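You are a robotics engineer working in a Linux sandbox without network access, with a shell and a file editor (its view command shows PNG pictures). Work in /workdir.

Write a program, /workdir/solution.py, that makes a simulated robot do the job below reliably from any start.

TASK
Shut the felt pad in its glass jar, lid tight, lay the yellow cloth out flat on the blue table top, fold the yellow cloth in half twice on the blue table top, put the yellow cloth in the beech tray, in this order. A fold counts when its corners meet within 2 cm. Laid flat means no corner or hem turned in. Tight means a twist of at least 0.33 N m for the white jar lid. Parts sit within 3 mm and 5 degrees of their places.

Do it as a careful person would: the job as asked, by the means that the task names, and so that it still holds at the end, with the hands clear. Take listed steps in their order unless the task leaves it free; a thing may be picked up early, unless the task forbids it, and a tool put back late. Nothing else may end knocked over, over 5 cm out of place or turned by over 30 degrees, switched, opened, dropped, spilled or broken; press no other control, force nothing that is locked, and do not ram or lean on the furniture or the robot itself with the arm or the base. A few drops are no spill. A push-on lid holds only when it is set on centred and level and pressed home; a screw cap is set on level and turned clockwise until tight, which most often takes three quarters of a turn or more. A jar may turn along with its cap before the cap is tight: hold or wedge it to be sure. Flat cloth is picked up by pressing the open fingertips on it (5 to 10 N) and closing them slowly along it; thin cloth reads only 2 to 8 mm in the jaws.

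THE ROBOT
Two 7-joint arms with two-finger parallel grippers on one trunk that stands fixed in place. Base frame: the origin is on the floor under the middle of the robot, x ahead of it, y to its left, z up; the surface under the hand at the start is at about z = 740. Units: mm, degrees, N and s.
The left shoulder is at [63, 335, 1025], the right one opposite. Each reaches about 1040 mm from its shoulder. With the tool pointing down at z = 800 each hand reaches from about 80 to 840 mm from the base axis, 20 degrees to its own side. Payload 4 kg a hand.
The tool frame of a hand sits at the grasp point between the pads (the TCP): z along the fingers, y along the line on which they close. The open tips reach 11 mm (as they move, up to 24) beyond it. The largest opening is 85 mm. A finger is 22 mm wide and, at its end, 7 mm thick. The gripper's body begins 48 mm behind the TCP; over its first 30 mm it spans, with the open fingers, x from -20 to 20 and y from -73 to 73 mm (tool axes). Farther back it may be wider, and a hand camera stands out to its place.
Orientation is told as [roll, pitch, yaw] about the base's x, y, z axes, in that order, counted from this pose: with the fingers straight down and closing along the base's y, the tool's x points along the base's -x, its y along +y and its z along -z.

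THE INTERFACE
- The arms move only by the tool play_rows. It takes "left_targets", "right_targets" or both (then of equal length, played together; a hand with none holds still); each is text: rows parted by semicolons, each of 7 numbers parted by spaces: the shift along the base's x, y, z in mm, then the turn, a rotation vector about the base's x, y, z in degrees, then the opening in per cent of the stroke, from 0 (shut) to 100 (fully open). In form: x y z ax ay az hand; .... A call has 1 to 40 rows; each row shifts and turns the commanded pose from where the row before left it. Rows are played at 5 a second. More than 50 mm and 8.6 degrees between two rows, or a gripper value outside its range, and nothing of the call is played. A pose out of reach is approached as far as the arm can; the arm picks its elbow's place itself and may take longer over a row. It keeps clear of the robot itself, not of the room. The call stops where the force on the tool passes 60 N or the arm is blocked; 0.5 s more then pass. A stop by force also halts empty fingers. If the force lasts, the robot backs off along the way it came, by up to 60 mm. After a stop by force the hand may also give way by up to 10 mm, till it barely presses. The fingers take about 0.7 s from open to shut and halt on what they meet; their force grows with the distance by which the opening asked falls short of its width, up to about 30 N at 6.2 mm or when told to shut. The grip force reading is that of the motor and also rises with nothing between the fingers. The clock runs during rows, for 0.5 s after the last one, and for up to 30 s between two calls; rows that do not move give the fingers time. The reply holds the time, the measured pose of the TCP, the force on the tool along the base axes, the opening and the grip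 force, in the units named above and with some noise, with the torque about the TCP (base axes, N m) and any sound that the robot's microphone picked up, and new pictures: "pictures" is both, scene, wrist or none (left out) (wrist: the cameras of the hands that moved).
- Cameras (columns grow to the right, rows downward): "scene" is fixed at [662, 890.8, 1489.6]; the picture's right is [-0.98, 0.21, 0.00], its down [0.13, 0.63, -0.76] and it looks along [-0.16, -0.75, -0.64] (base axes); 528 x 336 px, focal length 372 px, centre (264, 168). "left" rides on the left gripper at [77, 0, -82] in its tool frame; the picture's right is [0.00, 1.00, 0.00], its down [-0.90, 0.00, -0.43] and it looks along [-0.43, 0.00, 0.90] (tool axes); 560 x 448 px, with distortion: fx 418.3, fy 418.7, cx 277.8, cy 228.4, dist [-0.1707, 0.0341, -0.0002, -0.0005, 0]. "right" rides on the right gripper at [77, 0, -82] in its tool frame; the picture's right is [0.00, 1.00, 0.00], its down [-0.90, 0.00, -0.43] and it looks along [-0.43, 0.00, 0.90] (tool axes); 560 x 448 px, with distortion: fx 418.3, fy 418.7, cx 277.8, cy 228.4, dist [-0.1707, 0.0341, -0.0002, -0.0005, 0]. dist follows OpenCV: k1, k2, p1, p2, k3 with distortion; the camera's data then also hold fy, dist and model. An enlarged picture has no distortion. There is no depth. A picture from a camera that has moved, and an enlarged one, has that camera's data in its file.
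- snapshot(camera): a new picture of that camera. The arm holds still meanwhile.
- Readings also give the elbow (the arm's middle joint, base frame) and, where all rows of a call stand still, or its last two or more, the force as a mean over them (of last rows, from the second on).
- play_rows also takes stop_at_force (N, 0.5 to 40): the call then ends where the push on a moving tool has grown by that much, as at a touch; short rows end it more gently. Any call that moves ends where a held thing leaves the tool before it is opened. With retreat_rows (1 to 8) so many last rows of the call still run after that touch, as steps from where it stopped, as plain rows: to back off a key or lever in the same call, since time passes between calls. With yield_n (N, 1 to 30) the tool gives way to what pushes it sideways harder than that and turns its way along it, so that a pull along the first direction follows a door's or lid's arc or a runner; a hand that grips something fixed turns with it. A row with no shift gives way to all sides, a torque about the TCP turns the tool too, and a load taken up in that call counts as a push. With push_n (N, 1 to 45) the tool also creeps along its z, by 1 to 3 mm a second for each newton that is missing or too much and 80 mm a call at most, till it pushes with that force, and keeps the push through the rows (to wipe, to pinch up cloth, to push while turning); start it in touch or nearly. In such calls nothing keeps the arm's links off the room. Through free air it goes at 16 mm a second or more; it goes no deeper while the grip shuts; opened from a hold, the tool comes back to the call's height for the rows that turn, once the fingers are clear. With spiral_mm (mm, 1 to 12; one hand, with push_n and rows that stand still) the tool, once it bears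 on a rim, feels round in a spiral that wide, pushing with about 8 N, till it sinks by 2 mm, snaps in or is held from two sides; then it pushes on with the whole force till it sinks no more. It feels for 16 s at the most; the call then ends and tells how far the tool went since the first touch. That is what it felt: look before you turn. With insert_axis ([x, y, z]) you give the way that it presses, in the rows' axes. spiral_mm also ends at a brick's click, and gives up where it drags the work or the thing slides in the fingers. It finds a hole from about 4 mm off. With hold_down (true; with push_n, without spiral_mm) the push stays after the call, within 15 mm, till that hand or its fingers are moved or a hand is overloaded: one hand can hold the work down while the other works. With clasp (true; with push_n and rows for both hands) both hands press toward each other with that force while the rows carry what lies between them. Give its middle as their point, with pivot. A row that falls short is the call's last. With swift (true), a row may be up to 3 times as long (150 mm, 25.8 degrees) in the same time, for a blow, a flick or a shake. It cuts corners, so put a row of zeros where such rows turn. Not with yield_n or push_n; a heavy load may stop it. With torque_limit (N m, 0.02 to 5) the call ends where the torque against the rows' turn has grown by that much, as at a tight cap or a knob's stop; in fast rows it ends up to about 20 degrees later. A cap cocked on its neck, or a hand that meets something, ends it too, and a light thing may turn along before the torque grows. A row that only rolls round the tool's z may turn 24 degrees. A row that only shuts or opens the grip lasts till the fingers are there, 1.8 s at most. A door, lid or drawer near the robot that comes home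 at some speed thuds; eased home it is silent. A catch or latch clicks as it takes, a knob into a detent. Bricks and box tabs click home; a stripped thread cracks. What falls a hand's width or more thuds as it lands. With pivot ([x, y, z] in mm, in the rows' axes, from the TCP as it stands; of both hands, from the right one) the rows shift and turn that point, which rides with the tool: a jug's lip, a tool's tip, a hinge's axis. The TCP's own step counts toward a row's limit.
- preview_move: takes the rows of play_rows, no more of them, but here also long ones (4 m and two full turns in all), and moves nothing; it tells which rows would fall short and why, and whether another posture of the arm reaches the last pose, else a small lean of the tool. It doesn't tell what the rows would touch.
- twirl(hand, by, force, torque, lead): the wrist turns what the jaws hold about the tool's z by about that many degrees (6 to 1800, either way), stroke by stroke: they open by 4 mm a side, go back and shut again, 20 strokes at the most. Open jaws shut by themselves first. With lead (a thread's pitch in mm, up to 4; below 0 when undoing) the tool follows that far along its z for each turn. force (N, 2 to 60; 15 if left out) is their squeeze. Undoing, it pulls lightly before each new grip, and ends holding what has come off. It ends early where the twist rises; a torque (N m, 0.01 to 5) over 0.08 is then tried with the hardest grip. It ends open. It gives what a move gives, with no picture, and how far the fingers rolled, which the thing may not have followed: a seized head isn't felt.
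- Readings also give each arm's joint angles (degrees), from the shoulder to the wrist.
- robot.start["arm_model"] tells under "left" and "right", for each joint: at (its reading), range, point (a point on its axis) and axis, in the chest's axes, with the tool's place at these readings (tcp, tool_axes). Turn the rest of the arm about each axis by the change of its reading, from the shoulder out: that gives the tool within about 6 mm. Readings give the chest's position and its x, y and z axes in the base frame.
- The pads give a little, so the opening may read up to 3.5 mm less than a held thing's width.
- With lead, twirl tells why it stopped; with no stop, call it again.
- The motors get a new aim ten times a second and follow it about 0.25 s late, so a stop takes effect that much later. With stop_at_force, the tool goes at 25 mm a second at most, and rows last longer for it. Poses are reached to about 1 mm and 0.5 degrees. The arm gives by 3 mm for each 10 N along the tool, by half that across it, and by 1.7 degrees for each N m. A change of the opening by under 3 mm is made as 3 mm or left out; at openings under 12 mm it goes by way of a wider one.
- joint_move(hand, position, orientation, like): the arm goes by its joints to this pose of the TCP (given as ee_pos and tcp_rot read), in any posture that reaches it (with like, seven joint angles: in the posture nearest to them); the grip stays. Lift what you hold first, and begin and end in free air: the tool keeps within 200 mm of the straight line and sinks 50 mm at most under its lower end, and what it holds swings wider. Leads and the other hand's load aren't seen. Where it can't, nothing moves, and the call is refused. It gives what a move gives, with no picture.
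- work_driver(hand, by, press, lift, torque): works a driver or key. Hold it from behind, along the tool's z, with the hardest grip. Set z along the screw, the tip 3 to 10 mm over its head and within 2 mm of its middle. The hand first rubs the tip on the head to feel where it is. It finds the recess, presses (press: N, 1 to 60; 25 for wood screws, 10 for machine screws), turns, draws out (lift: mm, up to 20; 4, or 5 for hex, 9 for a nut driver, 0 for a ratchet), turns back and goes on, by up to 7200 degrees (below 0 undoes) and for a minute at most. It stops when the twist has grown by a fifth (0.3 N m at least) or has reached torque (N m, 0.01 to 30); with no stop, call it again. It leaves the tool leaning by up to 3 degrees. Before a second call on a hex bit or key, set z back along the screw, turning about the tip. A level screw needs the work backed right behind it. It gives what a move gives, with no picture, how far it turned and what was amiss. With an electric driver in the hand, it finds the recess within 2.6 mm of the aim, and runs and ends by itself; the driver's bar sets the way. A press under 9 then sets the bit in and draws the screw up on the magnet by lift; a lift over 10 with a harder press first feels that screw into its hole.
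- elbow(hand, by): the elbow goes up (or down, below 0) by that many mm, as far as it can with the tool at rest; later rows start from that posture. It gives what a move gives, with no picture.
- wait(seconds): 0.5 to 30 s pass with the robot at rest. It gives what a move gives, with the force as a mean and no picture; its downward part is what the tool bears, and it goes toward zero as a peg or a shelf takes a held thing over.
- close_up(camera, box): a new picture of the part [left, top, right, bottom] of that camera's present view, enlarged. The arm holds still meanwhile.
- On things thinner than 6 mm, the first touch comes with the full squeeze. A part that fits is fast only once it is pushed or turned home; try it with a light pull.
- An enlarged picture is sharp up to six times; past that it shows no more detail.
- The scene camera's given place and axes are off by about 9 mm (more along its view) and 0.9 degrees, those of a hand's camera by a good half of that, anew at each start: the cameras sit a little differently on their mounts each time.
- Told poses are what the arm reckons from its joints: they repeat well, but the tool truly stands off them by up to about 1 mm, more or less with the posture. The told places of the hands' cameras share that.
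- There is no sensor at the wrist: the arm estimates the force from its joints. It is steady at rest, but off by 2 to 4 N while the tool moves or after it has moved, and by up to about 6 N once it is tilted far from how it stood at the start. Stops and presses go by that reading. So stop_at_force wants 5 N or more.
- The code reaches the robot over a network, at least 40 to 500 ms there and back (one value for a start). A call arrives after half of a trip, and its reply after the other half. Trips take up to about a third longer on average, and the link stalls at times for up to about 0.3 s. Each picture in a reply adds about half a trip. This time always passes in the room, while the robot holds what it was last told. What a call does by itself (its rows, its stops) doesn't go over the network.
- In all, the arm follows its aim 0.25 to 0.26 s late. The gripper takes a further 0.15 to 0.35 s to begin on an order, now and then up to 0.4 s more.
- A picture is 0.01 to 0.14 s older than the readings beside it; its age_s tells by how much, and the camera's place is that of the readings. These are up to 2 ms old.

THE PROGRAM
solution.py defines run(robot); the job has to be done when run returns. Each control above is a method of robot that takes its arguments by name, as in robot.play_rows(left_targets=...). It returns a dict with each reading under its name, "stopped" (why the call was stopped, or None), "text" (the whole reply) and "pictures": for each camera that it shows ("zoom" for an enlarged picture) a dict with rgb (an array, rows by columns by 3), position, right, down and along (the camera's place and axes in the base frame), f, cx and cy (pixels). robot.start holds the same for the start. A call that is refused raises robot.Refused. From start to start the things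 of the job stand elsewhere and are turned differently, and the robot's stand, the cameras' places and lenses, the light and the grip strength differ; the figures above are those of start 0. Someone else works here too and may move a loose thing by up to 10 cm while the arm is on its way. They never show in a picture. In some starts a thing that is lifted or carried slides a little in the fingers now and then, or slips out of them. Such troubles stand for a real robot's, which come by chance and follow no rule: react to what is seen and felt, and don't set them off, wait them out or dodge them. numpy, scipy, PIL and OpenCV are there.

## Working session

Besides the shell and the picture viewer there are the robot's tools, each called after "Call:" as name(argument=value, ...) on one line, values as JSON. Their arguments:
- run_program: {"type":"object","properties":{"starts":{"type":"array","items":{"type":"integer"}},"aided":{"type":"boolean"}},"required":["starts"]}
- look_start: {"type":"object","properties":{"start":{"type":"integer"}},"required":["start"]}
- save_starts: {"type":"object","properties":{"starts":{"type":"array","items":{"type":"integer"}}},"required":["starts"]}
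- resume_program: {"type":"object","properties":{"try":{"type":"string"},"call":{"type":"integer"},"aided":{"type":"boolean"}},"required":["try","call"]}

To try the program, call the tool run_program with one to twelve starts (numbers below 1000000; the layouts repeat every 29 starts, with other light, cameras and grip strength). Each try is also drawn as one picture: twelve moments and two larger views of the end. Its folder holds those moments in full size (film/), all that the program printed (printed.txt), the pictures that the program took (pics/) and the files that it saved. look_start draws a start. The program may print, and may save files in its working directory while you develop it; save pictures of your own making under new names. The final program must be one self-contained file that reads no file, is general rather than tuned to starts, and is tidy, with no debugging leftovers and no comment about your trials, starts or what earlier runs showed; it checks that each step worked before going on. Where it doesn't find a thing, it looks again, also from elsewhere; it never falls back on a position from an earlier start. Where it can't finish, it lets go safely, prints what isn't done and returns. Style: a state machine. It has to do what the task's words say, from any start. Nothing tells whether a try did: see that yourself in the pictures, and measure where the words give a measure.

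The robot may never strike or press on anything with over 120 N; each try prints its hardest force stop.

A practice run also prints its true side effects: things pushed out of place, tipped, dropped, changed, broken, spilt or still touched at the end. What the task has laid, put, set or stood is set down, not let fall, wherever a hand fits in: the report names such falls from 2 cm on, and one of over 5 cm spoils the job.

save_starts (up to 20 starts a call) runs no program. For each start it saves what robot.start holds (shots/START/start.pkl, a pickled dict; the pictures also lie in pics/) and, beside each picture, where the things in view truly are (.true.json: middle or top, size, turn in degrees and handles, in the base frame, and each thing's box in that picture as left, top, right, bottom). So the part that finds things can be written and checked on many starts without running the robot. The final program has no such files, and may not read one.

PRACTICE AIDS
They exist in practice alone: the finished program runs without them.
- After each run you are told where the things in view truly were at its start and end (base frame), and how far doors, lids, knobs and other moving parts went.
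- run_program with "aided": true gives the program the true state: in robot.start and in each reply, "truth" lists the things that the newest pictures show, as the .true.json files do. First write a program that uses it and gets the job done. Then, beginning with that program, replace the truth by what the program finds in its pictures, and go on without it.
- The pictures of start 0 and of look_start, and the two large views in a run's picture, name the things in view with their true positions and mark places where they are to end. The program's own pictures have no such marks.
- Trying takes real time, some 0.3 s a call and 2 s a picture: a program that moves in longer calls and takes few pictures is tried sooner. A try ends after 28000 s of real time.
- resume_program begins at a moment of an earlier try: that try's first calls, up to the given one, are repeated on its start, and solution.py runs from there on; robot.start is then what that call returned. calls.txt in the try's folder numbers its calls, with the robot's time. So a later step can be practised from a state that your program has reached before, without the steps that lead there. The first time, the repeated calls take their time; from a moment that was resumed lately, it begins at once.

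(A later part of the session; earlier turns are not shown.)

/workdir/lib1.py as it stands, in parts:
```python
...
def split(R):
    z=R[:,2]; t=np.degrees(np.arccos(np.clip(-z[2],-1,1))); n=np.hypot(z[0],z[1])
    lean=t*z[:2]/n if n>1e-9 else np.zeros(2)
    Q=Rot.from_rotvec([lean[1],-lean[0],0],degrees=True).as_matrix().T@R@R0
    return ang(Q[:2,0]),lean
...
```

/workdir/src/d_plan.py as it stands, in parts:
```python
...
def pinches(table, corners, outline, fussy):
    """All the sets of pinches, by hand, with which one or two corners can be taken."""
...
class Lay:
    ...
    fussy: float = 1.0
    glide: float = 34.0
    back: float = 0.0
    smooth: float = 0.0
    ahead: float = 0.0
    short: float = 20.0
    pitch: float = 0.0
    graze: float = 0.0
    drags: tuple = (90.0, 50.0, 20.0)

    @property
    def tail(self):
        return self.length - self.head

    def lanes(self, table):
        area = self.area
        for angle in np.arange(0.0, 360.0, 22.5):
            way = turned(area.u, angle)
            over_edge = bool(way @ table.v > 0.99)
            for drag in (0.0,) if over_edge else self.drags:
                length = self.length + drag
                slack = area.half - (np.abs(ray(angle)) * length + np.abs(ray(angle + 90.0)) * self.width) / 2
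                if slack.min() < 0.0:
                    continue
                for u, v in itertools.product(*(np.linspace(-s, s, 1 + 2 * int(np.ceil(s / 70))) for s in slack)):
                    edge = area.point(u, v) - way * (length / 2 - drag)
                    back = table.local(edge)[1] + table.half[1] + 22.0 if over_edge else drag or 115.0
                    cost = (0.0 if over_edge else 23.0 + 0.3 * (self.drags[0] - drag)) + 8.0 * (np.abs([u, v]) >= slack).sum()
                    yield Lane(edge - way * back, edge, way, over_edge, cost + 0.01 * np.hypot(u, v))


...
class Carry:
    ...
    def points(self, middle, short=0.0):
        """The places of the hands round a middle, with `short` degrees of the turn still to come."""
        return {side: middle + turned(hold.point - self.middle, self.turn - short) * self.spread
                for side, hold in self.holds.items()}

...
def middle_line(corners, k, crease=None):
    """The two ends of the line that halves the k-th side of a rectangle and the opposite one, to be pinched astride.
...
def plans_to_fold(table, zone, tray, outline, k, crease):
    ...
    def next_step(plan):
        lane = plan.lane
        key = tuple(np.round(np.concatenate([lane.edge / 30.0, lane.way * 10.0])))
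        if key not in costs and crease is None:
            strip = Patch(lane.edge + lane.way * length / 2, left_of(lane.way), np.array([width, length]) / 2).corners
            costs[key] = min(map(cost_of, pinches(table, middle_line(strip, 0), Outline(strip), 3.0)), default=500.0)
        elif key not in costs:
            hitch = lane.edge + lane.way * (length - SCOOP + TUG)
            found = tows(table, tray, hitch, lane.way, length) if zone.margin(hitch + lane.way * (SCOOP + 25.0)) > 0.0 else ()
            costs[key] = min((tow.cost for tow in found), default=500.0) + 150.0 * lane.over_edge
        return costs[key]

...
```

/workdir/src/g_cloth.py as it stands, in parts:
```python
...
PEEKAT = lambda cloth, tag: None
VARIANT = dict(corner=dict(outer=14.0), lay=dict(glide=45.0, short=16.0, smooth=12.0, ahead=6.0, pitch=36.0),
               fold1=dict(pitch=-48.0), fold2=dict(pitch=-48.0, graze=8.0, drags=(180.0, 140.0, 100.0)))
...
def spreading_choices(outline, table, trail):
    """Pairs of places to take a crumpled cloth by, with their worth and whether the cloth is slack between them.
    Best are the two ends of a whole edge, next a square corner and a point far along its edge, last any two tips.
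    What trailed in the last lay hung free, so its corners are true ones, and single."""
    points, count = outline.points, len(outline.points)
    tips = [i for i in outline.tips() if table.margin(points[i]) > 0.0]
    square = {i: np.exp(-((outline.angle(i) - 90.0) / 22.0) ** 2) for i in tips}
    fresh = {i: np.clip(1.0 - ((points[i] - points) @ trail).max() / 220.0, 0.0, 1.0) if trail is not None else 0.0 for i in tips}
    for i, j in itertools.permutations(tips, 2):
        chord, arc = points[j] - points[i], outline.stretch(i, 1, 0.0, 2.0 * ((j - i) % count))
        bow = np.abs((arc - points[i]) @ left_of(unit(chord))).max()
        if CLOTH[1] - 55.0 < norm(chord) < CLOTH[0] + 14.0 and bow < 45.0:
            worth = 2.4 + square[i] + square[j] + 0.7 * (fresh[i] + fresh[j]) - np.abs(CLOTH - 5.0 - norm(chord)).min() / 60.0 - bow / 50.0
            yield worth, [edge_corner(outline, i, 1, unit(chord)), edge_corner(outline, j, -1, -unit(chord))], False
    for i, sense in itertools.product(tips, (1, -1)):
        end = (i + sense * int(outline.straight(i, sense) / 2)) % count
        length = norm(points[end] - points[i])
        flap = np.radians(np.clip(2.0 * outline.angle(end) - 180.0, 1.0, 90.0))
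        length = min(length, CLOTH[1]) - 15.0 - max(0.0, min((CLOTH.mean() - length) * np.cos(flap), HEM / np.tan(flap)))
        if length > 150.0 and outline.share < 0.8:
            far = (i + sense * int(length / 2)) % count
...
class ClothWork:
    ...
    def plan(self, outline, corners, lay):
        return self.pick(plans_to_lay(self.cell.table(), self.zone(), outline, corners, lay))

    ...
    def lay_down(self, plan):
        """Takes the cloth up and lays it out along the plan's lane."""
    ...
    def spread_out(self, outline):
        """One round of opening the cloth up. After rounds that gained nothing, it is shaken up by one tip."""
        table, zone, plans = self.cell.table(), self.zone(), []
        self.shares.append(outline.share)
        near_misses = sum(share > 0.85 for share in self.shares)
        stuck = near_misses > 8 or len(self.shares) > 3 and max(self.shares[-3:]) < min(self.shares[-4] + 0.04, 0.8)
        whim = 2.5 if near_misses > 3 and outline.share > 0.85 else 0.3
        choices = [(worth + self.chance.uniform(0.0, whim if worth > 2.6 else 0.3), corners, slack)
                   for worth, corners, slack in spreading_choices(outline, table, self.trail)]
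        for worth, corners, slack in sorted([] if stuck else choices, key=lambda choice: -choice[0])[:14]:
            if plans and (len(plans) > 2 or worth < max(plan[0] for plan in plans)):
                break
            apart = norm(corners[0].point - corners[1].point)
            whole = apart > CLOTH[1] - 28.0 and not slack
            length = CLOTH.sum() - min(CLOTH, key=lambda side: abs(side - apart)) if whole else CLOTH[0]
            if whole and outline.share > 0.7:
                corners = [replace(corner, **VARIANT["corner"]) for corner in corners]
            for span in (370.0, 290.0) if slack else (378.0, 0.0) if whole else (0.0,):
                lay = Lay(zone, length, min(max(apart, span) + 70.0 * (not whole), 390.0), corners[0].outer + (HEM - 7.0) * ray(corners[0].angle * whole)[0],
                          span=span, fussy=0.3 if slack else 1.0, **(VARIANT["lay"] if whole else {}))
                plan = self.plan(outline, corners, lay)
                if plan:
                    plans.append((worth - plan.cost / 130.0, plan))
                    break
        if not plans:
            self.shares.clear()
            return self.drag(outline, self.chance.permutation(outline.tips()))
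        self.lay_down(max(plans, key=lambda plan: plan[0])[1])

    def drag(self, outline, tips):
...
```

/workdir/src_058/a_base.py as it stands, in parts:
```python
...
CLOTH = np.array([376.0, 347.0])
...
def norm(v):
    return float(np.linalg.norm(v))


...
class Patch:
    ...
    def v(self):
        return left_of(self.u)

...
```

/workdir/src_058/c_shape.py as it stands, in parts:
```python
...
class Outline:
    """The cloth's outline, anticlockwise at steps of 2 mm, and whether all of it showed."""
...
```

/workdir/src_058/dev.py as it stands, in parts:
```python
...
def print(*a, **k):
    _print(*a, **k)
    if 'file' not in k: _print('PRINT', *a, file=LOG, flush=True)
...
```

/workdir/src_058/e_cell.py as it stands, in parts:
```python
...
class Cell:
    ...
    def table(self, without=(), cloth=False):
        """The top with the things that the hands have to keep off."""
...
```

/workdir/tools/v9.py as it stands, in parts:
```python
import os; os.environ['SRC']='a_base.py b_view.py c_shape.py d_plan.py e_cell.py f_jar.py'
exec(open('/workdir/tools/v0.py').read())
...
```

```bash
cd /workdir && cat src/a_base.py
```

```text
"""Shut the pad in its jar, lay the cloth flat, fold it twice and put it in the tray."""
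import heapq
import itertools
from dataclasses import dataclass, field, replace
from functools import cached_property, lru_cache, partial

import cv2
import numpy as np
from scipy import ndimage
from scipy.optimize import least_squares
from scipy.spatial.distance import cdist
from scipy.spatial.transform import Rotation

SIDES = ("left", "right")
OTHER = {"left": "right", "right": "left"}
SHOULDER = {"left": np.array([63.0, 335.0, 1025.0]), "right": np.array([63.0, -335.0, 1025.0])}
UPPER_ARM, FOREARM, WRIST = 420.8, 314.3, 309.5
STROKE = 85.0
TOP = 740.0
TRAVEL = TOP + 150.0
CAMERA = np.array([77.0, 0.0, -82.0])
UP = np.array([0.0, 0.0, 1.0])
DOWN = [0.0, 0.0, -1.0]
BLUE_TINTS = np.array([-0.28, -0.38])
TRAY_RIM, TRAY_FLOOR, TRAY_HALF = TOP + 35.0, TOP + 6.0, np.array([130.0, 125.0])
TOP_HALF = np.array([500.0, 232.0])
CLOTH = np.array([376.0, 347.0])

# Balls (x, y, z, radius) in the tool frame that enclose a hand and its camera.
HAND = np.array([[0, 0, 8, 16], [0, 45, -55, 28], [0, -45, -55, 28], [0, 0, -125, 42], [-38, 0, -105, 24],
                 [80, 0, -100, 24], [55, 22, -155, 30], [55, -22, -155, 30], [0, 0, -220, 46],
                 [0, 0, -WRIST, 52]], float)
RADII = np.concatenate([HAND[:, 3], [76.0], np.full(9, 60.0)])  # with those round the shoulder and the links
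STAND = np.array([165.0, 470.0, 890.0])  # the front, the ends and the top of the plate that the arms stand on
POST = 45.0  # the room to be left round the robot's middle


class Trouble(Exception):
    """A step did not work; the state machine decides how to go on."""


# ---------------------------------------------------------------- geometry

def norm(v):
    return float(np.linalg.norm(v))


def unit(v):
    return np.asarray(v, float) / max(norm(v), 1e-9)


def wrap(angle):
    return (angle + 180.0) % 360.0 - 180.0


def bearing(v):
    return float(np.degrees(np.arctan2(v[1], v[0])))


def ray(angle):
    return np.array([np.cos(np.radians(angle)), np.sin(np.radians(angle))])


def left_of(v):
    return np.array([-v[1], v[0]])


def turned(v, angle):
    c, s = ray(angle)
    return c * np.asarray(v) + s * left_of(v)


def at(xy, z):
    return np.array([xy[0], xy[1], z], float)


def tip_length(gap):
    """How far the fingertips stand beyond the TCP at this opening."""
    return float(np.interp(gap, [0, 25, 40, 58, 72, 85], [24, 23.4, 22, 19, 15.5, 11]))


def leaning(lean):
    return cv2.Rodrigues(np.radians([lean[1], -lean[0], 0.0]))[0]


@lru_cache(maxsize=50000)
def tool_axes(heading, *lean):
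    c, s = ray(heading)
    return leaning(lean) @ np.array([[c, s, 0.0], [s, -c, 0.0], [0.0, 0.0, -1.0]])


@dataclass
class Pose:
    """TCP place, bearing of the camera side, the way (degrees) that the fingers lean from straight down,
    and how much the pose is disliked where there is a choice."""
    p: np.ndarray
    heading: float
    lean: np.ndarray = (0.0, 0.0)
    cost: float = 0.0

    def __post_init__(self):
        self.p, self.lean = np.array(self.p, float), np.array(self.lean, float)

    @property
    def axes(self):
        return tool_axes(float(self.heading), *self.lean.tolist())

    @staticmethod
    def of(p, axes):
        z = axes[:, 2]
        lean = np.degrees(np.arctan2(norm(z[:2]), -z[2])) * unit(z[:2])
        return Pose(p, bearing((leaning(lean).T @ axes)[:, 0]), lean)

    def shifted(self, d):
        return replace(self, p=self.p + d)

    def raised(self, dz):
        return self.shifted(UP * dz)

    def carrying(self, local):
        """The pose that puts this point of the tool, and not the TCP, at the place."""
        return self.shifted(-self.axes @ local)


def read_pose(reply, side):
    turn = Rotation.from_euler("xyz", reply[side + "_tcp_rot"], degrees=True).as_matrix()
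    return Pose.of(reply[side + "_ee_pos"], turn @ np.diag([-1.0, 1.0, -1.0]))


def azimuth(side, p):
    return bearing(np.asarray(p)[:2] - SHOULDER[side][:2])


def spin(side, pose):
    return wrap(pose.heading - azimuth(side, pose.p))


def turn_about(a, b, axis):
    return np.degrees(np.arctan2((np.cross(a, b) * axis).sum(-1), (a * b).sum(-1)))


def units(vectors):
    return vectors / np.maximum(np.linalg.norm(vectors, axis=-1, keepdims=True), 1e-9)


def postures(side, poses):
    """For each pose, with the elbow up: whether the arm reaches it, its joint angles, and balls that enclose it."""
    p, axes = np.array([pose.p for pose in poses]), np.array([pose.axes for pose in poses])
    span = p - WRIST * axes[:, :, 2] - SHOULDER[side]
    d = np.linalg.norm(span, axis=1, keepdims=True)
    along = np.clip((UPPER_ARM ** 2 - FOREARM ** 2 + d * d) / (2 * d), 0.0, UPPER_ARM)
    upper = span / d * along + units(UP - span * span[:, 2:] / d ** 2) * np.sqrt(UPPER_ARM ** 2 - along ** 2)
    fore = units(span - upper)
    hinge = units(np.cross(UP, span))
    bend = units(np.cross(fore, axes[:, :, 2]))
    bend[(bend * hinge).sum(1) < -0.3] *= -1.0
    mirror = 1.0 if side == "left" else -1.0
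    joints = np.column_stack([
        -mirror * np.degrees(np.arctan2(span[:, 1], span[:, 0])), turn_about(UP, upper, hinge), np.zeros(len(p)),
        turn_about(upper, fore, hinge), mirror * turn_about(hinge, bend, fore), turn_about(fore, axes[:, :, 2], bend),
        mirror * turn_about(-bend, axes[:, :, 1], axes[:, :, 2])])
    reached = (d[:, 0] > 255.0) & (d[:, 0] < 722.0) & (np.abs(joints[:, [0, 5, 6]]) < [125.0, 110.0, 160.0]).all(1)
    links = [SHOULDER[side] + upper * part for part in (0.0, 0.2, 0.4, 0.6, 0.8, 1.0)]
    links += [SHOULDER[side] + upper + (span - upper) * part for part in (0.2, 0.4, 0.6, 0.8)]
    centres = np.concatenate([p[:, None] + np.einsum("nij,kj->nki", axes, HAND[:, :3]), np.stack(links, 1)], 1)
    return reached, joints, centres


def arm_gaps(left, right, tips=True):
    """The gap between the two arms, for each pairing of their sets of balls; with or without the fingertips."""
    apart = cdist(left.reshape(-1, 3), right.reshape(-1, 3)).reshape(len(left), len(RADII), len(right), len(RADII))
    skip = 0 if tips else 1
    return (apart - RADII[:, None, None] - RADII)[:, skip:, :, skip:].min(axis=(1, 3))


@dataclass
class Patch:
    """A level rectangle with the axes u and v."""
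    centre: np.ndarray
    u: np.ndarray
    half: np.ndarray

    @property
    def v(self):
        return left_of(self.u)

    def point(self, u, v):
        return self.centre + u * self.u + v * self.v

    @property
    def corners(self):
        return np.array([self.point(*self.half * signs) for signs in ((-1, -1), (1, -1), (1, 1), (-1, 1))])

    def local(self, xy):
        return (np.asarray(xy, float)[..., :2] - self.centre) @ np.array([self.u, self.v]).T

    def margin(self, xy):
        """How far inside of the edges the outermost of these points lies."""
        return float((self.half - np.abs(self.local(xy))).min())

    def grid(self, step, border=0.0):
        """Places all over it, in columns along u and rows along v."""
        u, v = np.meshgrid(*(np.arange(-size, size + 1e-6, step) for size in self.half + border))
        return self.centre + u[..., None] * self.u + v[..., None] * self.v

    @staticmethod
    def around(points):
        """The smallest one round the points, with u along its longer side."""
        centre, size, angle = cv2.minAreaRect(np.asarray(points, np.float32))
        return Patch(np.array(centre), ray(angle + 90.0 * (size[0] < size[1])), np.array([max(size), min(size)]) / 2)


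@dataclass
class Table(Patch):
    """The blue top: u runs along it to the right, v away from the robot, where a wall stands behind it.
    What the hands have to keep off is given as upright cylinders: x, y, top, radius."""
    things: np.ndarray = field(default_factory=lambda: np.zeros((0, 4)))

    @staticmethod
    def around(points):
        top = Patch.around(points)
        return Table(top.centre, top.u if top.v @ top.centre > 0 else -top.u, top.half)

    def room(self, centres, radii):
        """For each set of balls, its distance from the nearest of the things."""
        if not len(self.things):
            return np.full(len(centres), np.inf)
        beside = cdist(centres.reshape(-1, 3)[:, :2], self.things[:, :2]).reshape(*centres.shape[:2], -1) - self.things[:, 3]
        above = centres[:, :, 2:] - self.things[:, 2]
        return (np.hypot(np.maximum(beside, 0.0), np.maximum(above, 0.0)) - radii[:, None]).min(axis=(1, 2))

    def possible(self, side, poses, gap=0.0):
        """Those of the poses that the arm reaches without touching anything, the cheapest first, and the balls for each."""
        if not poses:
            return [], []
        reached, joints, balls = postures(side, poses)
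        off_wall = (self.local(balls)[:, :, 1] + RADII).max(1) < self.half[1] + 6.0
        off_top = (balls[:, 1:, 2] - RADII[1:]).min(1) > TOP + 2.0
        off_stand = ((np.dstack([balls[:, :, 0], np.abs(balls[:, :, 1]), balls[:, :, 2]]) - STAND).max(2) > RADII).all(1)
        off_post = (np.linalg.norm(balls[:, :, :2], axis=2) > RADII + POST).all(1)
        kept = np.flatnonzero(reached & off_wall & off_top & off_stand & off_post)
        if not len(kept):
            return [], []
        fingers = np.array([[0.0, k * (gap / 2 + out), tip_length(gap) - back] for k in (-1, 1) for out, back in ((2, 9), (10, 36))])
        centres = np.array([poses[i].p + fingers @ poses[i].axes.T for i in kept])
        room = self.room(np.concatenate([centres, balls[kept, 1:len(HAND)]], 1),
                         np.concatenate([[10.0, 15.0, 10.0, 15.0], HAND[1:, 3]]))
        costs = np.maximum(0.0, 20.0 - room) + np.maximum(0.0, 38.0 - joints[kept, 3])
        found = [(replace(poses[i], cost=poses[i].cost + cost), i) for i, cost, free in zip(kept, costs, room) if free > 1.0]
        found.sort(key=lambda item: item[0].cost)
        return [pose for pose, _ in found], balls[[i for _, i in found]]

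    def rest(self, side):
        """Where an arm waits, out to its own side."""
        out = 1.0 if side == "left" else -1.0
        way = out * (25.0 + 1.3 * max(0.0, out * bearing(self.v)))
        return Pose(at(SHOULDER[side][:2] + 390.0 * ray(way), 1060.0), way)

    def first(self, side, poses, gap=0.0):
        """The cheapest possible one of the poses, with the other arm at rest; or None."""
        poses, balls = self.possible(side, list(poses), gap)
        resting = postures(OTHER[side], [self.rest(OTHER[side])])[2]
        return next((pose for pose, arm in zip(poses, balls) if arm_gaps(arm[None], resting)[0, 0] > 20.0), None)

    def clear(self, side, pose):
        """The pose taken up and back to where the hand can travel and turn."""
        back = max(0.0, self.local(pose.p)[1] - self.half[1] + 150.0)
        pose = pose.shifted(at(-back * self.v, max(0.0, TRAVEL - pose.p[2])))
        span = pose.p - WRIST * pose.axes[:, 2] - SHOULDER[side]
        return pose.shifted(at(-unit(span[:2]) * 1.2 * max(0.0, norm(span) - 712.0), 0.0))

    def way(self, side, start, goal, gap=STROKE):
        """The steps from one pose to another by way of free air."""
        return [Step(self.clear(side, start)), Step(self.clear(side, goal), gap), Step(goal)]

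    def choose(self, offers, gap=0.0, apart=12.0):
        """Of the poses on offer for one or both hands, the cheapest possible that keep the arms apart; or None."""
        if len(offers) == 1:
            found = {side: self.first(side, poses, gap) for side, poses in offers.items()}
            return found if all(found.values()) else None
        found = {side: self.possible(side, poses, gap) for side, poses in offers.items()}
        if not all(poses for poses, _ in found.values()):
            return None
        (left, left_balls), (right, right_balls) = ((found[side][0][:24], found[side][1][:24]) for side in SIDES)
        gaps = arm_gaps(left_balls, right_balls)
        cost = np.add.outer([pose.cost for pose in left], [pose.cost for pose in right])
        cost = cost + 0.6 * np.clip(apart + 30.0 - gaps, 0.0, None) + 1e6 * (gaps < apart)
        i, j = np.unravel_index(cost.argmin(), cost.shape)
        return None if cost[i, j] >= 1e6 else {"left": left[i], "right": right[j]}


# ---------------------------------------------------------------- motion

@dataclass
class Step:
    """A straight stretch of a hand's way. No pose: stand still. No gap: keep the grip."""
    pose: Pose = None
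    gap: float = None
    speed: float = 230.0
    rows: int = 1
    ramp: bool = False


def rows_between(start, goal, swing, first_gap, last_gap, count):
    """Rows of shift, turn and opening (mm) from one pose to another, the heading changing by `swing`."""
    rows, axes = [], start.axes
    for part in np.arange(1, count + 1) / count:
        tool = Pose(goal.p, start.heading + swing * part, start.lean + (goal.lean - start.lean) * part).axes
        rows.append([*(goal.p - start.p) / count, *Rotation.from_matrix(tool @ axes.T).as_rotvec(degrees=True),
                     first_gap + (last_gap - first_gap) * part])
        axes = tool
    return rows


def targets(rows, part):
    """A part of each hand's rows as the robot takes them."""
    def text(row):
        return " ".join(f"{x:.3f}" for x in (*row[:6], np.clip(100.0 * row[6] / STROKE, 0.0, 100.0)))

    return {side + "_targets": "; ".join(map(text, rows[side][part])) for side in rows}


class Arms:
    """Plays ways of one or both hands as rows, and keeps the newest readings."""

    def __init__(self, robot):
        self.robot = robot
        self.reply = robot.start
        self.asked = {side: STROKE for side in SIDES}

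    def pose(self, side):
        return read_pose(self.reply, side)

    def gap(self, side):
        return self.reply[side + "_finger_gap"]

    def grip(self, side):
        return self.reply[side + "_grasp_force"]

    def force(self, side):
        return np.array(self.reply[side + "_contact_force"], float)

    def call(self, control, **arguments):
        try:
            reply = getattr(self.robot, control)(**arguments)
        except self.robot.Refused as refusal:
            raise Trouble(f"{control} was refused: {refusal}")
        if "left_ee_pos" in reply:
            self.reply = reply
        return reply

    def play(self, ways, pictures="none", **options):
        """Plays lists of steps, side by side; returns why the robot stopped early, or None."""
        rows = self._rows(ways)
        self.asked.update({side: rows[side][-1][-1] for side in ways})
        total = len(next(iter(rows.values())))
        for first in range(0, total, 40):
            reply = self.call("play_rows", pictures=pictures if first + 40 >= total else "none",
                              **targets(rows, slice(first, first + 40)), **options)
            if reply["stopped"]:
                return reply["stopped"]
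        return None

    def can_play(self, ways):
        """Asks the robot whether its arms could go these ways from where they stand."""
        try:
            return "fall short" not in self.call("preview_move", **targets(self._rows(ways, coarse=True), slice(40)))["text"]
        except Trouble:
            return False

    def _rows(self, ways, coarse=False):
        now = {side: (self.pose(side), self._spin(side), self.asked[side]) for side in ways}
        rows = {side: [] for side in ways}
        for steps in itertools.zip_longest(*ways.values(), fillvalue=Step()):
            stretches, count = {}, 1
            for side, step in zip(ways, steps):
                start, start_spin, gap = now[side]
                goal = step.pose or start
                now[side] = (goal, spin(side, goal) if step.pose else start_spin, gap if step.gap is None else step.gap)
                swing = wrap(azimuth(side, goal.p) - azimuth(side, start.p)) + now[side][1] - start_spin
                turn = np.hypot(swing, norm(goal.lean - start.lean))
                wanted = turn / 45.0 if coarse else max(step.rows, norm(goal.p - start.p) / (step.speed / 5), turn / 7.6)
                count = max(count, int(np.ceil(wanted - 1e-6)))
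                stretches[side] = (start, goal, swing, gap if step.ramp else now[side][2], now[side][2])
            for side in ways:
                rows[side] += rows_between(*stretches[side], count)
        return rows

    def _spin(self, side):
        """The hand's heading from its arm's azimuth, counted on the side that the last joint stands on."""
        pose = self.pose(side)
        joint = self.reply[side + "_joint angles"][6] * (-1.0 if side == "left" else 1.0)
        return joint + wrap(spin(side, pose) - joint)

    def go(self, ways, tolerance=6.0, **options):
        """Plays the ways through free air and makes sure that the hands got to their ends."""
        stopped = self.play(ways, **options)
        goals = {side: [step for step in way if step.pose][-1:] for side, way in ways.items()}
        goals = {side: way for side, way in goals.items() if way}
        if not stopped and self._miss(goals) > tolerance:
            stopped = self.play(goals, **options)
        if stopped or self._miss(goals) > tolerance:
            raise Trouble(stopped or "a hand fell short of its aim")

    def _miss(self, goals):
        misses = [max(norm(way[0].pose.p - self.pose(side).p),
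                      np.degrees(Rotation.from_matrix(way[0].pose.axes @ self.pose(side).axes.T).magnitude()))
                  for side, way in goals.items()]
        return max(misses, default=0.0)

    def swing(self, side, pose):
        """Goes to a pose in free air by the joints, ending with the elbow up."""
        angles = Rotation.from_matrix(pose.axes @ np.diag([-1.0, 1.0, -1.0])).as_euler("xyz", degrees=True)
        self.call("joint_move", hand=side, position=pose.p.round(1).tolist(), orientation=angles.round(2).tolist(),
                  like=postures(side, [pose])[1][0].round(1).tolist())
```

```bash
cd /workdir && cat tools/t58.py && python tools/t58.py 048 | tail -40; cat tools/sum.py
```

```text
# held-corner outcomes by variant / grip
import sys,glob,pickle,os,collections,re
A=sys.argv[1:]
sys.argv=['x']; exec(open('/workdir/tools/fake.py').read().split("if __name__")[0])
def kinds(r):
    O=Outline(r['points']); q=np.array(r['truth']['yellow cloth']['own_corners'],float); out=[]; tips=O.tips()
    for p in q:
        dt=np.linalg.norm(O.points[tips]-p[:2],axis=1)
        good=dt.min()<8 and abs(O.angle(tips[dt.argmin()])-90)<25
        out.append('ok' if good else 'up' if p[2]>=745 else 'under')
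    return q,out
C=collections.defaultdict(collections.Counter); S=collections.defaultdict(list)
for d in sorted(sum([glob.glob(f'/workdir/runs/{a}*') for a in A],[])):
    if not os.path.exists(d+'/rec.pkl'): continue
    R=pickle.load(open(d+'/rec.pkl','rb')); L={int(m.group(1)):l for l in open(d+'/log.txt') for m in [re.match(r'\[(\d+)\]',l)] if m}
    for a,p,b in zip(R,R[1:],R[2:]):
        if (a['kind'],p['kind'],b['kind'])!=('look','plan','look') or p['fold'] or p['lay'][0]<40 or len(p['holds'])<2: continue
        if Outline(a['points']).share<0.8 or Outline(b['points']).share<0.7: continue
        qa,ka=kinds(a); qb,kb=kinds(b); T=Patch(*a['top']); over=p['way']@T.v>0.99
        l=next((L[n] for n in range(p['n'],b['n']) if n in L and 'follow<lay_down' in L[n]),'')
        g=dict(re.findall(r'\|([lr]) .*?gap [\d.]+/(\d+)',l)); heldk={}
        for s,h in p['holds'].items():
            k=int(np.argmin(np.linalg.norm(qa[:,:2]-h[0],axis=1)))
            if norm(qa[k,:2]-h[0])<120: heldk[k]=s
        for k in range(4):
            if k in heldk:
                C[('held',ka[k],p['variant'],'weak' if int(g.get(heldk[k][0],0))<20 else 'firm')][kb[k]]+=1
                if ka[k]=='ok' and kb[k]!='ok' and os.environ.get('V'): print(d[-7:],p['n'],b['n'],p['variant'],heldk[k],kb[k],round(Outline(b['points']).share,2))
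            else: C[('trail',ka[k],'over' if over else 'drag')][kb[k]]+=1
        if all(ka[k]=='ok' for k in heldk) and len(heldk)==2 and all(k=='ok' for k in kb): S[p['variant']].append(round(Outline(b['points']).share,2))
for k in sorted(C,key=str): print(k,dict(C[k]))
for k in S: print('shares with 4 ok',k,sorted(S[k]))
('held', 'ok', 'o12a90', 'firm') {'under': 2, 'ok': 15}
('held', 'ok', 'o12a90', 'weak') {'ok': 16, 'under': 2}
('held', 'ok', 'o14p0', 'firm') {'ok': 22, 'under': 5, 'up': 1}
('held', 'ok', 'o14p0', 'weak') {'under': 1, 'ok': 13}
('held', 'ok', 'o14p36', 'firm') {'ok': 28}
('held', 'ok', 'o14p36', 'weak') {'ok': 28, 'up': 1}
('held', 'ok', 'o7p36', 'firm') {'ok': 17, 'under': 3}
('held', 'ok', 'o7p36', 'weak') {'ok': 17, 'under': 2}
('held', 'under', 'o12a90', 'firm') {'ok': 1}
('held', 'under', 'o14p0', 'firm') {'up': 1, 'under': 1}
('held', 'under', 'o14p36', 'firm') {'under': 1}
('held', 'under', 'o7p36', 'firm') {'under': 1}
('held', 'under', 'o7p36', 'weak') {'under': 2}
('trail', 'ok', 'drag') {'ok': 25, 'under': 15}
('trail', 'ok', 'over') {'ok': 45, 'under': 1, 'up': 2}
('trail', 'under', 'drag') {'ok': 12, 'under': 66}
('trail', 'under', 'over') {'ok': 9, 'under': 1}
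('trail', 'up', 'drag') {'ok': 2, 'up': 2}
shares with 4 ok o14p36 [np.float64(0.81), np.float64(0.98), np.float64(0.99), np.float64(1.0), np.float64(1.0), np.float64(1.0), np.float64(1.01), np.float64(1.01), np.float64(1.02)]
shares with 4 ok o14p0 [np.float64(0.8), np.float64(0.94), np.float64(0.98), np.float64(0.98), np.float64(1.01), np.float64(1.02), np.float64(1.02)]
shares with 4 ok o7p36 [np.float64(1.0), np.float64(1.0), np.float64(1.01), np.float64(1.01), np.float64(1.02), np.float64(1.02), np.float64(1.02)]
shares with 4 ok o12a90 [np.float64(0.81), np.float64(0.9), np.float64(0.99), np.float64(1.0), np.float64(1.0), np.float64(1.01), np.float64(1.01)]
import sys,glob,re,pickle,numpy as np
from scipy.spatial.distance import pdist
# compact story of the cloth part of each run
for d in sorted(sum([glob.glob(f'/workdir/runs/{a}*' if 'start' not in a else f'/workdir/runs/{a}') for a in sys.argv[1:]],[]),key=lambda d:int(d.split('start')[1])):
    out=[]; state=''
    for l in open(d+'/log.txt'):
        if l.startswith('STATE'):
            s=l.split()[1]
            if s!=state and s not in('begin','calibrate','stand_jar'): out.append(f"<{s[:6]} {float(l.split()[3][2:]):.0f}>")
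            state=s
        elif 'LOOK' in l:
            m=re.search(r'share ([\d.]+).*flat (\w+).*miss (\S+)',l); t=re.search(r'q (\[\[.*\]\])',l)
            o=f"{float(m[1]):.2f}"+('F' if m[2]=='True' else '')
            if t and state!='flatten':
                q=np.array(eval(t[1]),float); D=np.sort(pdist(q))
                o+=f"(est {m[3]} true {D[0]:.0f},{D[1]:.0f})" if state=='second_fold' else f"(est {m[3]} true max {D[-1]:.0f})"
            out.append(o)
        elif 'PLAN' in l:
            m=re.search(r'fold (\w+) span (\d+)->([\d.]+) cost (\d+) turn (\S+) way (\S+)',l)
            out.append(f"[{'FOLD ' if m[1]=='True' else ''}{m[2]}{'S' if float(m[3]) else ''} t{m[5]} w{m[6]}]")
        elif 'STOW' in l: out.append('[STOW '+' '.join(re.findall(r"'(right|left)'",l))+' '+' '.join(re.findall(r"', (-?\d+)",l))+']')
        elif 'VERDICT' in l: out.append('=='+l.split()[-1]+'==')
        elif 'SWEEP' in l: out.append('SW'+l.split()[1])
        elif 'VARIANT' in l: out.append('{'+l.split()[1]+'}')
        elif 'STRETCH' in l: out.append('>'+l.split()[-1])
        elif 'PREVIEW' in l: out[-1:]=[out[-1]+'x'] if out else []
        elif 'PULL' in l: out.append('PULL' if 'True' in l else 'nopull')
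        elif l.startswith('PRINT'): out.append('!'+l[6:].strip()[:60]+'!')
        elif 'left the tool' in l and out[-1]!='LOST': out.append('LOST')
        elif l.startswith('Traceback'): out.append('EXC')
    print(d.split('/')[-1][:3],d.split('start')[1],' '.join(out))
```

```bash
cd /workdir && python tools/sum.py 048 | cut -c1-200 | head -150
```

```text
048 71 <search 17> <pad 70> <lid 95> <tighte 165> <park 232> <flatte 253> 0.21 [185S t29 w90] >268 0.51 [288S t49 w-90] >327 0.96 [332S t-10 w90] >344 0.99 [351S t-1 w-90] >351 1.00 [345S t-2 w90] >34
048 72 <search 17> <pad 74> <lid 102> <tighte 169> <park 237> <flatte 259> 0.26 [161S t34 w-90] !flatten: the fingers caught no cloth! 0.26 [126 t81 w90] 0.61 [294S t-8 w-90] >347 0.94 [323S t3 w-180]
048 73 <search 14> <pad 82> <lid 110> <tighte 157> <park 220> <flatte 239> 0.19 [96S t8 w0] >236 0.48 [261 t5 w0] 0.44 [266 t8 w0] 0.42 [233S t45 w-180] >276 0.90 [337S t-101 w-180] >348 1.00 [331S t1
048 75 <search 17> <pad 76> <lid 107> <tighte 158> <park 227> <flatte 248> 0.22 [152S t13 w90] >231 0.65 [278 t-12 w-90] 0.75 [328S t88 w90] >340 0.82 [352S t-1 w-90] >356 1.01F [257S t-0 w90] >265 1.
048 76 <search 16> <pad 67> <lid 94> <tighte 164> <park 221> <flatte 241> 0.28 [203S t64 w90] >342 0.46 [326S t33 w-90] >343 0.99F [321S t-1 w90] >332 1.00F [258S t3 w-90] >265 0.81 [336S t-1 w90] !fl
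048 77 <search 16> <pad 64> !pad: the pad can't be gripped where it is! <search 79> <pad 88> <lid 130> <tighte 178> <park 240> <flatte 258> 0.21 [135S t67 w90] >191 0.66 [328S t2 w-90] >358 0.99 [340S
048 78 <search 16> <pad 68> <lid 96> <tighte 160> <park 226> <flatte 249> 0.23 [133S t61 w90] >180 0.54 [276 t97 w90] 0.72 [328S t20 w-90] >338 0.96 SW1 0.95 [242S t2 w-90] >251 0.95 SW1 0.95 [334S t2
048 79 <search 17> <pad 98> <lid 128> <tighte 195> <park 266> <flatte 291> 0.21 [139S t43 w90] >178 0.60 [134 t100 w90] 0.62 [293 t86 w90] 0.86 [314S t-1 w-90] >321 0.91 [239S t88 w90] >251 1.00F [236
048 81 <search 15> <pad 66> <lid 90> <tighte 158> <park 221> <flatte 240> 0.23 [118S t18 w90] >148 0.60 [315S t83 w90] >331 1.01F [346S t1 w-90] >353 0.94 [352S t0 w-90] >359 1.02F [338S t-1 w90] >337
048 83 <search 17> <pad 70> <lid 129> <tighte 202> <park 270> <flatte 289> 0.20 [124S t41 w90] >164 0.43 [150 t102 w90] 0.59 [318S t-12 w-90] >335 1.02F [327S t1 w90] >341 1.01F [334S t1 w-90] >339 1.
048 84 <search 16> <pad 65> <lid 91> <tighte 144> <park 208> <flatte 227> 0.28 [102S t10 w90] !flatten: stopped in row 5 (left hand): the arm was blocked (! 0.21 [140S t10 w90] >185 0.28 [165S t7 w-90
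048 85 <search 16> <pad 72> <lid 96> <tighte 153> <park 212> <flatte 233> 0.24 [138S t-47 w-180] >266 0.42 [280S t47 w90] >360 0.70 [235S t-75 w-90] >243 0.95 [315S t2 w90] >339 1.00F [322S t-0 w-90] 
```

```bash
cd /workdir && python tools/sum.py 048; cat tools/fake.py; cat tools/b.sh; cat tools/ed.py
```

```text
048 71 <search 17> <pad 70> <lid 95> <tighte 165> <park 232> <flatte 253> 0.21 [185S t29 w90] >268 0.51 [288S t49 w-90] >327 0.96 [332S t-10 w90] >344 0.99 [351S t-1 w-90] >351 1.00 [345S t-2 w90] >348 0.94 [240S t2 w90] >246 LOST 0.86 [326S t84 w-90] >334 1.02F [318S t-1 w90] >325 0.94 [333S t4 w-90] >336 0.99 [329S t-3 w90] >338 0.93 [327S t4 w-90] >334 1.02F [FOLD 333 t-0 w90] <second 921> 0.51(est 3 true 6,8) [FOLD 165 t45 w45] <tug 986> 0.27(est 22 true max 66) [STOW right 2] <stow 1019>
048 72 <search 17> <pad 74> <lid 102> <tighte 169> <park 237> <flatte 259> 0.26 [161S t34 w-90] !flatten: the fingers caught no cloth! 0.26 [126 t81 w90] 0.61 [294S t-8 w-90] >347 0.94 [323S t3 w-180] LOST >353 0.38 [242S t-15 w90] >257 0.96 [352S t3 w-90] >360 1.00 [295S t1 w90] !flatten: the fingers caught no cloth! 1.00 [329S t89 w-90] LOST >360 0.37 [304S t70 w-90] >363 0.77 [298S t-16 w90] >307 0.97 [FOLD 331 t-1 w90] <second 878> 0.52(est 49 true 19,37) <flatte 884>
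048 73 <search 14> <pad 82> <lid 110> <tighte 157> <park 220> <flatte 239> 0.19 [96S t8 w0] >236 0.48 [261 t5 w0] 0.44 [266 t8 w0] 0.42 [233S t45 w-180] >276 0.90 [337S t-101 w-180] >348 1.00 [331S t1 w0] >340 1.01 [264S t-4 w-180] >270 0.81 [0 t89 w0] 0.54 [140 t-50 w-180] 0.56 [269 t-90 w0] 0.87 [272S t3 w-180] >282 0.83 [292 t-4 w0] 0.90 [294 t0 w0]
048 75 <search 17> <pad 76> <lid 107> <tighte 158> <park 227> <flatte 248> 0.22 [152S t13 w90] >231 0.65 [278 t-12 w-90] 0.75 [328S t88 w90] >340 0.82 [352S t-1 w-90] >356 1.01F [257S t-0 w90] >265 1.01F [351S t0 w-90] >357 1.02F [344S t-0 w90] >348 1.00 [354S t-0 w-90] >357 0.98 [346S t-3 w90] >352 0.93 [259S t5 w-90] >265 0.90 [313S t-6 w90] >336 0.86 [261S t7 w-90] >265
048 76 <search 16> <pad 67> <lid 94> <tighte 164> <park 221> <flatte 241> 0.28 [203S t64 w90] >342 0.46 [326S t33 w-90] >343 0.99F [321S t-1 w90] >332 1.00F [258S t3 w-90] >265 0.81 [336S t-1 w90] !flatten: the fingers caught no cloth! 0.81 [341S t1 w90] !flatten: the fingers caught no cloth! 0.80 [250S t2 w90] >264 1.01F [350S t1 w-90] >356 0.98 [259S t-3 w90] >268 1.00F [350S t5 w-90] >356 1.00F [314S t1 w90] >315 0.92 [354S t1 w-90] >356 0.96 [357S t-0 w-90] >358 0.95 [357S t-1 w-90] >357
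048 77 <search 16> <pad 64> !pad: the pad can't be gripped where it is! <search 79> <pad 88> <lid 130> <tighte 178> <park 240> <flatte 258> 0.21 [135S t67 w90] >191 0.66 [328S t2 w-90] >358 0.99 [340S t-1 w90] >353 1.00F [355S t1 w-90] >358 0.94 [256S t-1 w-90] >262 LOST 0.96 [353S t-1 w-90] >356 0.99xxxxxxxxxxxxxxxx [259S t-1 w-90] >266 0.96 [352S t-0 w-90] >355 0.96 [259S t-0 w-90] >265 0.96 [354S t0 w-90] >358 0.96 [356S t-1 w-90] >358 0.95 [350S t-2 w-90] >356 0.95 [351S t-1 w-90] >356 0.95 [255S t-2 w-90] >265
048 78 <search 16> <pad 68> <lid 96> <tighte 160> <park 226> <flatte 249> 0.23 [133S t61 w90] >180 0.54 [276 t97 w90] 0.72 [328S t20 w-90] >338 0.96 SW1 0.95 [242S t2 w-90] >251 0.95 SW1 0.95 [334S t2 w-90] >335 0.95 SW2x 0.96 [333S t-88 w90] >340 0.95 [334S t-95 w90] >336 1.00 SW2x 1.01 [260S t-91 w90] >264 LOST 1.00 [FOLD 352 t1 w90] <second 853> 0.51(est 6 true 13,30)xxxxxxxx <flatte 864>
048 79 <search 17> <pad 98> <lid 128> <tighte 195> <park 266> <flatte 291> 0.21 [139S t43 w90] >178 0.60 [134 t100 w90] 0.62 [293 t86 w90] 0.86 [314S t-1 w-90] >321 0.91 [239S t88 w90] >251 1.00F [236S t2 w-90] >233 0.99F [325S t1 w90] >336 1.01F [322S t-0 w-90] >332 1.02 [335S t-1 w90] >337 1.02F [FOLD 334 t0 w90] <second 901> 0.50(est 3 true 3,5) [FOLD 165 t-1 w0] <tug 974> 0.27(est 13 true max 52) [STOW left 5] <stow 1016>
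048 81 <search 15> <pad 66> <lid 90> <tighte 158> <park 221> <flatte 240> 0.23 [118S t18 w90] >148 0.60 [315S t83 w90] >331 1.01F [346S t1 w-90] >353 0.94 [352S t0 w-90] >359 1.02F [338S t-1 w90] >337 0.91 [260S t-1 w-90] >265 0.95 [354S t-0 w-90] >358 0.94 [351S t-3 w-90] >357 0.95 [355S t-0 w-90] >358 0.94 [350S t0 w-90] >356 0.96 [358S t1 w-90] >359 0.96 [FOLD 355 t-1 w90] <second 857> 0.55(est 45 true 28,31) <flatte 862>
048 83 <search 17> <pad 70> <lid 129> <tighte 202> <park 270> <flatte 289> 0.20 [124S t41 w90] >164 0.43 [150 t102 w90] 0.59 [318S t-12 w-90] >335 1.02F [327S t1 w90] >341 1.01F [334S t1 w-90] >339 1.01 [355S t-91 w90] >351 0.93 [353S t-1 w-90] >358 1.01F [346S t-1 w90] >356 0.98 [346S t-5 w-90] >360 0.95 [357S t0 w-90] >360 0.94 [353S t0 w-90] >356 0.95 [356S t0 w-90] >358 0.96 [357S t0 w-90] >358
048 84 <search 16> <pad 65> <lid 91> <tighte 144> <park 208> <flatte 227> 0.28 [102S t10 w90] !flatten: stopped in row 5 (left hand): the arm was blocked (! 0.21 [140S t10 w90] >185 0.28 [165S t7 w-90] >314 0.58 [276 t60 w90] 0.71 [325S t-88 w90] >322 0.95 [320S t0 w-90] >333 0.95 [337S t0 w-90] >337 0.94 [242S t0 w-90] >251 LOST 0.90 [333S t-1 w-90] >335 0.96 [335S t1 w-90] >338 0.96 [334S t-0 w-90] >336 0.96 [334S t-1 w-90] >334 0.96 [FOLD 336 t-0 w90] <second 868> 0.55(est 50 true 33,36) <flatte 873>
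048 85 <search 16> <pad 72> <lid 96> <tighte 153> <park 212> <flatte 233> 0.24 [138S t-47 w-180] >266 0.42 [280S t47 w90] >360 0.70 [235S t-75 w-90] >243 0.95 [315S t2 w90] >339 1.00F [322S t-0 w-90] >329 0.95 [337S t0 w-90] >336 0.95 [335S t-0 w-90] >336 0.95 [336S t-0 w-90] >338 0.96 [337S t-0 w-90] >337 0.95 [234S t1 w-90] >238 0.88 [304 t-92 w90] 0.92 [262S t3 w-90] >265 0.81 [339S t3 w90] >350 0.97 [FOLD 353 t-1 w90] <second 1007> 0.52(est 35 true 15,38)xxxxxxxx <flatte 1018>
# a purely kinematic stand-in for the robot, for smoke tests of the planner on recorded outlines
import os,sys,pickle,time,glob,re
os.chdir('/tmp'); src=open('/workdir/solution.py').read(); exec(src.split('# ================================================================ dev only')[0])
exec(src[src.index('def plain(x)'):src.index('STATES = {}')])
np.set_printoptions(precision=1,suppress=True,linewidth=200)
class Fake:
    Refused=KeyError
    def __init__(s): s.P={}; s.g={h:85. for h in SIDES}; s.n=0; s.pv=0; s.start={}
    def reply(s):
        r=dict(stopped=None,text='',pictures={})
        for h in SIDES:
            p,A=s.P[h]; r[h+'_ee_pos']=p; r[h+'_tcp_rot']=Rotation.from_matrix(A@np.diag([-1.,1,-1])).as_euler('xyz',degrees=True)
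            r[h+'_finger_gap']=max(s.g[h],2.5); r[h+'_contact_force']=[0,0,8.]; r[h+'_joint angles']=postures(h,[Pose.of(p,A)])[1][0]
        return r
    def play_rows(s,**k):
        s.n+=1
        for h in SIDES:
            for row in k.get(h+'_targets','').split(';'):
                if row.strip():
                    x=np.array(row.split(),float); assert norm(x[:3])<50.01 and norm(x[3:6])<8.6,x
                    s.P[h]=(s.P[h][0]+x[:3],Rotation.from_rotvec(x[3:6],degrees=True).as_matrix()@s.P[h][1]); s.g[h]=x[6]*.85
        return s.reply()
    def preview_move(s,**k):
        s.pv+=1
        for t in k.values():
            x=np.array([r.split() for r in t.split(';')],float); s.most=np.maximum(getattr(s,'most',0),[len(x),np.linalg.norm(x[:,:3],axis=1).sum(),np.linalg.norm(x[:,3:6],axis=1).sum()])
        return dict(text='every row is in reach',stopped=None)
    def wait(s,**k): return s.reply()
def cases(runs):
    for d in sorted(sum([glob.glob(f'/workdir/runs/{a}*' if 'start' not in a else f'/workdir/runs/{a}') for a in runs],[])):
        if not os.path.exists(d+'/rec.pkl'): continue
        S=pickle.load(open(d+'/states.pkl','rb'))
        for r in pickle.load(open(d+'/rec.pkl','rb')):
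            if r['kind']!='look': continue
            st=fancy(S[max(n for n in S if n<=r['n'])]); R=Fake(); job=Job(R)
            vars(job.cell).update(st['cell']); vars(job.cloth).update(st['cloth']); vars(job).update(st['job'])
            R.P={h:(job.cell.top.rest(h).p,job.cell.top.rest(h).axes) for h in SIDES}; job.cell.arms.reply=R.reply()
            O=Outline(r['points']); job.cell.outline=O
            yield d.split('/')[-1],r,st['state'],job,O,R
if __name__=='__main__':
    for name,r,state,job,O,R in cases(sys.argv[1:]):
        t=time.time(); P=[]; f=job.cloth.lay_down; job.cloth.lay_down=lambda p:(P.append(p),f(p)); job.cloth.look=lambda *a:O; job.cell.look_at_tray=lambda:0
        try: nxt=getattr(job,state)()
        except Trouble as e: nxt='TROUBLE '+str(e)
        print(name,r['n'],state,f'{O.share:.2f}','->',nxt,[f'{p.carry.span:.0f}/{p.lay.span:.0f} c{p.cost:.0f} w{wrap(bearing(p.lane.way)-bearing(job.cell.top.u)):.0f}' for p in P],f'{time.time()-t:.1f}s',getattr(R,'most',None))
#!/bin/bash
# build: b.sh [extra files...]
cd /workdir/src; cat [a-h]_*.py "$@" > ../solution.py; cd ..; python -m py_compile solution.py && python -m pyflakes solution.py 2>/dev/null | grep -v "imported but\|redefinition" | head; wc -l solution.py; date
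def sub(f, old, new, count=1):
    p='/workdir/src/'+f; s=open(p).read()
    assert old in s, (f, old[:70])
    assert count!=1 or s.count(old)==1, (f,'ambiguous',old[:70])
    open(p,'w').write(s.replace(old,new))
def between(f, a, b, new):
    p='/workdir/src/'+f; s=open(p).read()
    i=s.index(a); j=s.index(b,i) if b else len(s)
    open(p,'w').write(s[:i]+new+s[j:])
```

```bash
cd /workdir && python - <<'E'
import sys
sys.path.insert(0,'/workdir/tools'); from ed import *
sub('d_plan.py',"costs[key] = min(map(cost_of, pinches(table, middle_line(strip, 0), Outline(strip), 3.0)), default=500.0)",
 "costs[key] = min(map(cost_of, pinches(table, middle_line(strip, 0, lane.way), Outline(strip), 3.0)), default=500.0)")
sub('d_plan.py',"    drags: tuple = (90.0, 50.0, 20.0)\n","    drags: tuple = (90.0, 50.0, 20.0)\n    inland: float = 23.0\n    homeward: float = 0.0\n")
sub('d_plan.py',"""                    cost = (0.0 if over_edge else 23.0 + 0.3 * (self.drags[0] - drag)) + 8.0 * (np.abs([u, v]) >= slack).sum()
""","""                    cost = 0.0 if over_edge else self.inland + 0.3 * (self.drags[0] - drag) + self.homeward * max(0.0, -way @ table.v)
                    cost += 8.0 * (np.abs([u, v]) >= slack).sum()
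""")
sub('g_cloth.py',"lay=dict(glide=45.0, short=16.0, smooth=12.0, ahead=6.0, pitch=36.0)","lay=dict(glide=45.0, short=16.0, smooth=12.0, ahead=6.0, pitch=36.0, inland=80.0, homeward=70.0)")
sub('g_cloth.py',"""    fresh = {i: np.clip(1.0 - ((points[i] - points) @ trail).max() / 220.0, 0.0, 1.0) if trail is not None else 0.0 for i in tips}
""","""    fresh = {i: np.clip(1.0 - ((points[i] - points) @ trail).max() / 220.0, 0.0, 1.0) if trail is not None else 0.0 for i in tips}
    for i in tips:
        fresh[i] = max(fresh[i], np.clip((cdist(points[[i]], points).max() - norm(CLOTH) + 16.0) / 10.0, 0.0, 1.0))
""")
sub('g_cloth.py',"worth = 2.4 + square[i] + square[j] + 0.7 * (fresh[i] + fresh[j]) -","worth = 2.4 + square[i] + square[j] + (0.7 + 0.6 * (outline.share > 0.75)) * (fresh[i] + fresh[j]) -")
sub('g_cloth.py',"""        self.lay_down(max(plans, key=lambda plan: plan[0])[1])
""","""        _, plan, whole = max(plans, key=lambda plan: plan[0])
        self.lay_down(plan)
        if whole and not plan.lane.over_edge:
            self.trail = -plan.lane.way
""")
sub('g_cloth.py',"plans.append((worth - plan.cost / 130.0, plan))","plans.append((worth - plan.cost / 130.0, plan, whole))")
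E
tools/b.sh dev.py; ls tools/; python - <<'E'
import glob,pickle,os
have={}
for d in sorted(glob.glob('/workdir/runs/0[2-6]*')):
    if not os.path.exists(d+'/states.pkl'): continue
    try: S=pickle.load(open(d+'/states.pkl','rb'))
    except Exception as e: continue
    s=int(d.split('start')[1])
    if any(v['state']=='flatten' for v in S.values()): have.setdefault(s%29,[]).append(d.split('/')[-1])
for k in range(29): print(k,have.get(k,[])[-3:])
E
```

```text
2174 solution.py
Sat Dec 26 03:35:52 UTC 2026
b.sh
col.py
ed.py
f2.py
fails.py
fake.py
feas.py
l.sh
lay.py
layouts.json
lg.sh
looks.py
lp.py
m2.py
mont.py
pinches.py
pp.py
r.sh
show.py
show2.py
show3.py
side.py
sum.py
t50.py
t51.py
t52.py
t53.py
t54.py
t55.py
t56.py
t57.py
t58.py
t59.py
t60.py
t61.py
tab.py
v0.py
v10.py
v11.py
v9.py
w2.py
w3.py
w4.py
zc.py
0 ['027_start0', '043_start58']
1 ['028_start1', '043_start59']
2 ['028_start2', '045_start60']
3 ['028_start3', '040_start3', '043_start61']
4 ['025_start4', '027_start4', '043_start62']
5 ['028_start5', '043_start63']
6 ['024_start6', '028_start6', '043_start64']
7 ['027_start7']
8 ['025_start8', '027_start8', '043_start66']
9 ['028_start9', '045_start67']
10 ['025_start10', '027_start10', '043_start68']
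11 ['028_start11', '043_start69']
12 ['028_start12', '043_start70']
13 ['027_start13', '045_start71', '048_start71']
14 ['028_start14', '045_start72', '048_start72']
15 ['027_start15', '048_start73']
16 ['027_start16', '045_start74']
17 ['028_start17', '045_start75', '048_start75']
18 ['025_start18', '045_start76', '048_start76']
19 ['028_start19', '045_start77', '048_start77']
20 ['027_start20', '045_start78', '048_start78']
21 ['048_start79']
22 ['027_start22', '028_start22', '045_start80']
23 ['048_start81']
24 ['025_start24', '027_start24', '045_start82']
25 ['048_start83']
26 ['048_start84']
27 ['048_start85']
28 []
```

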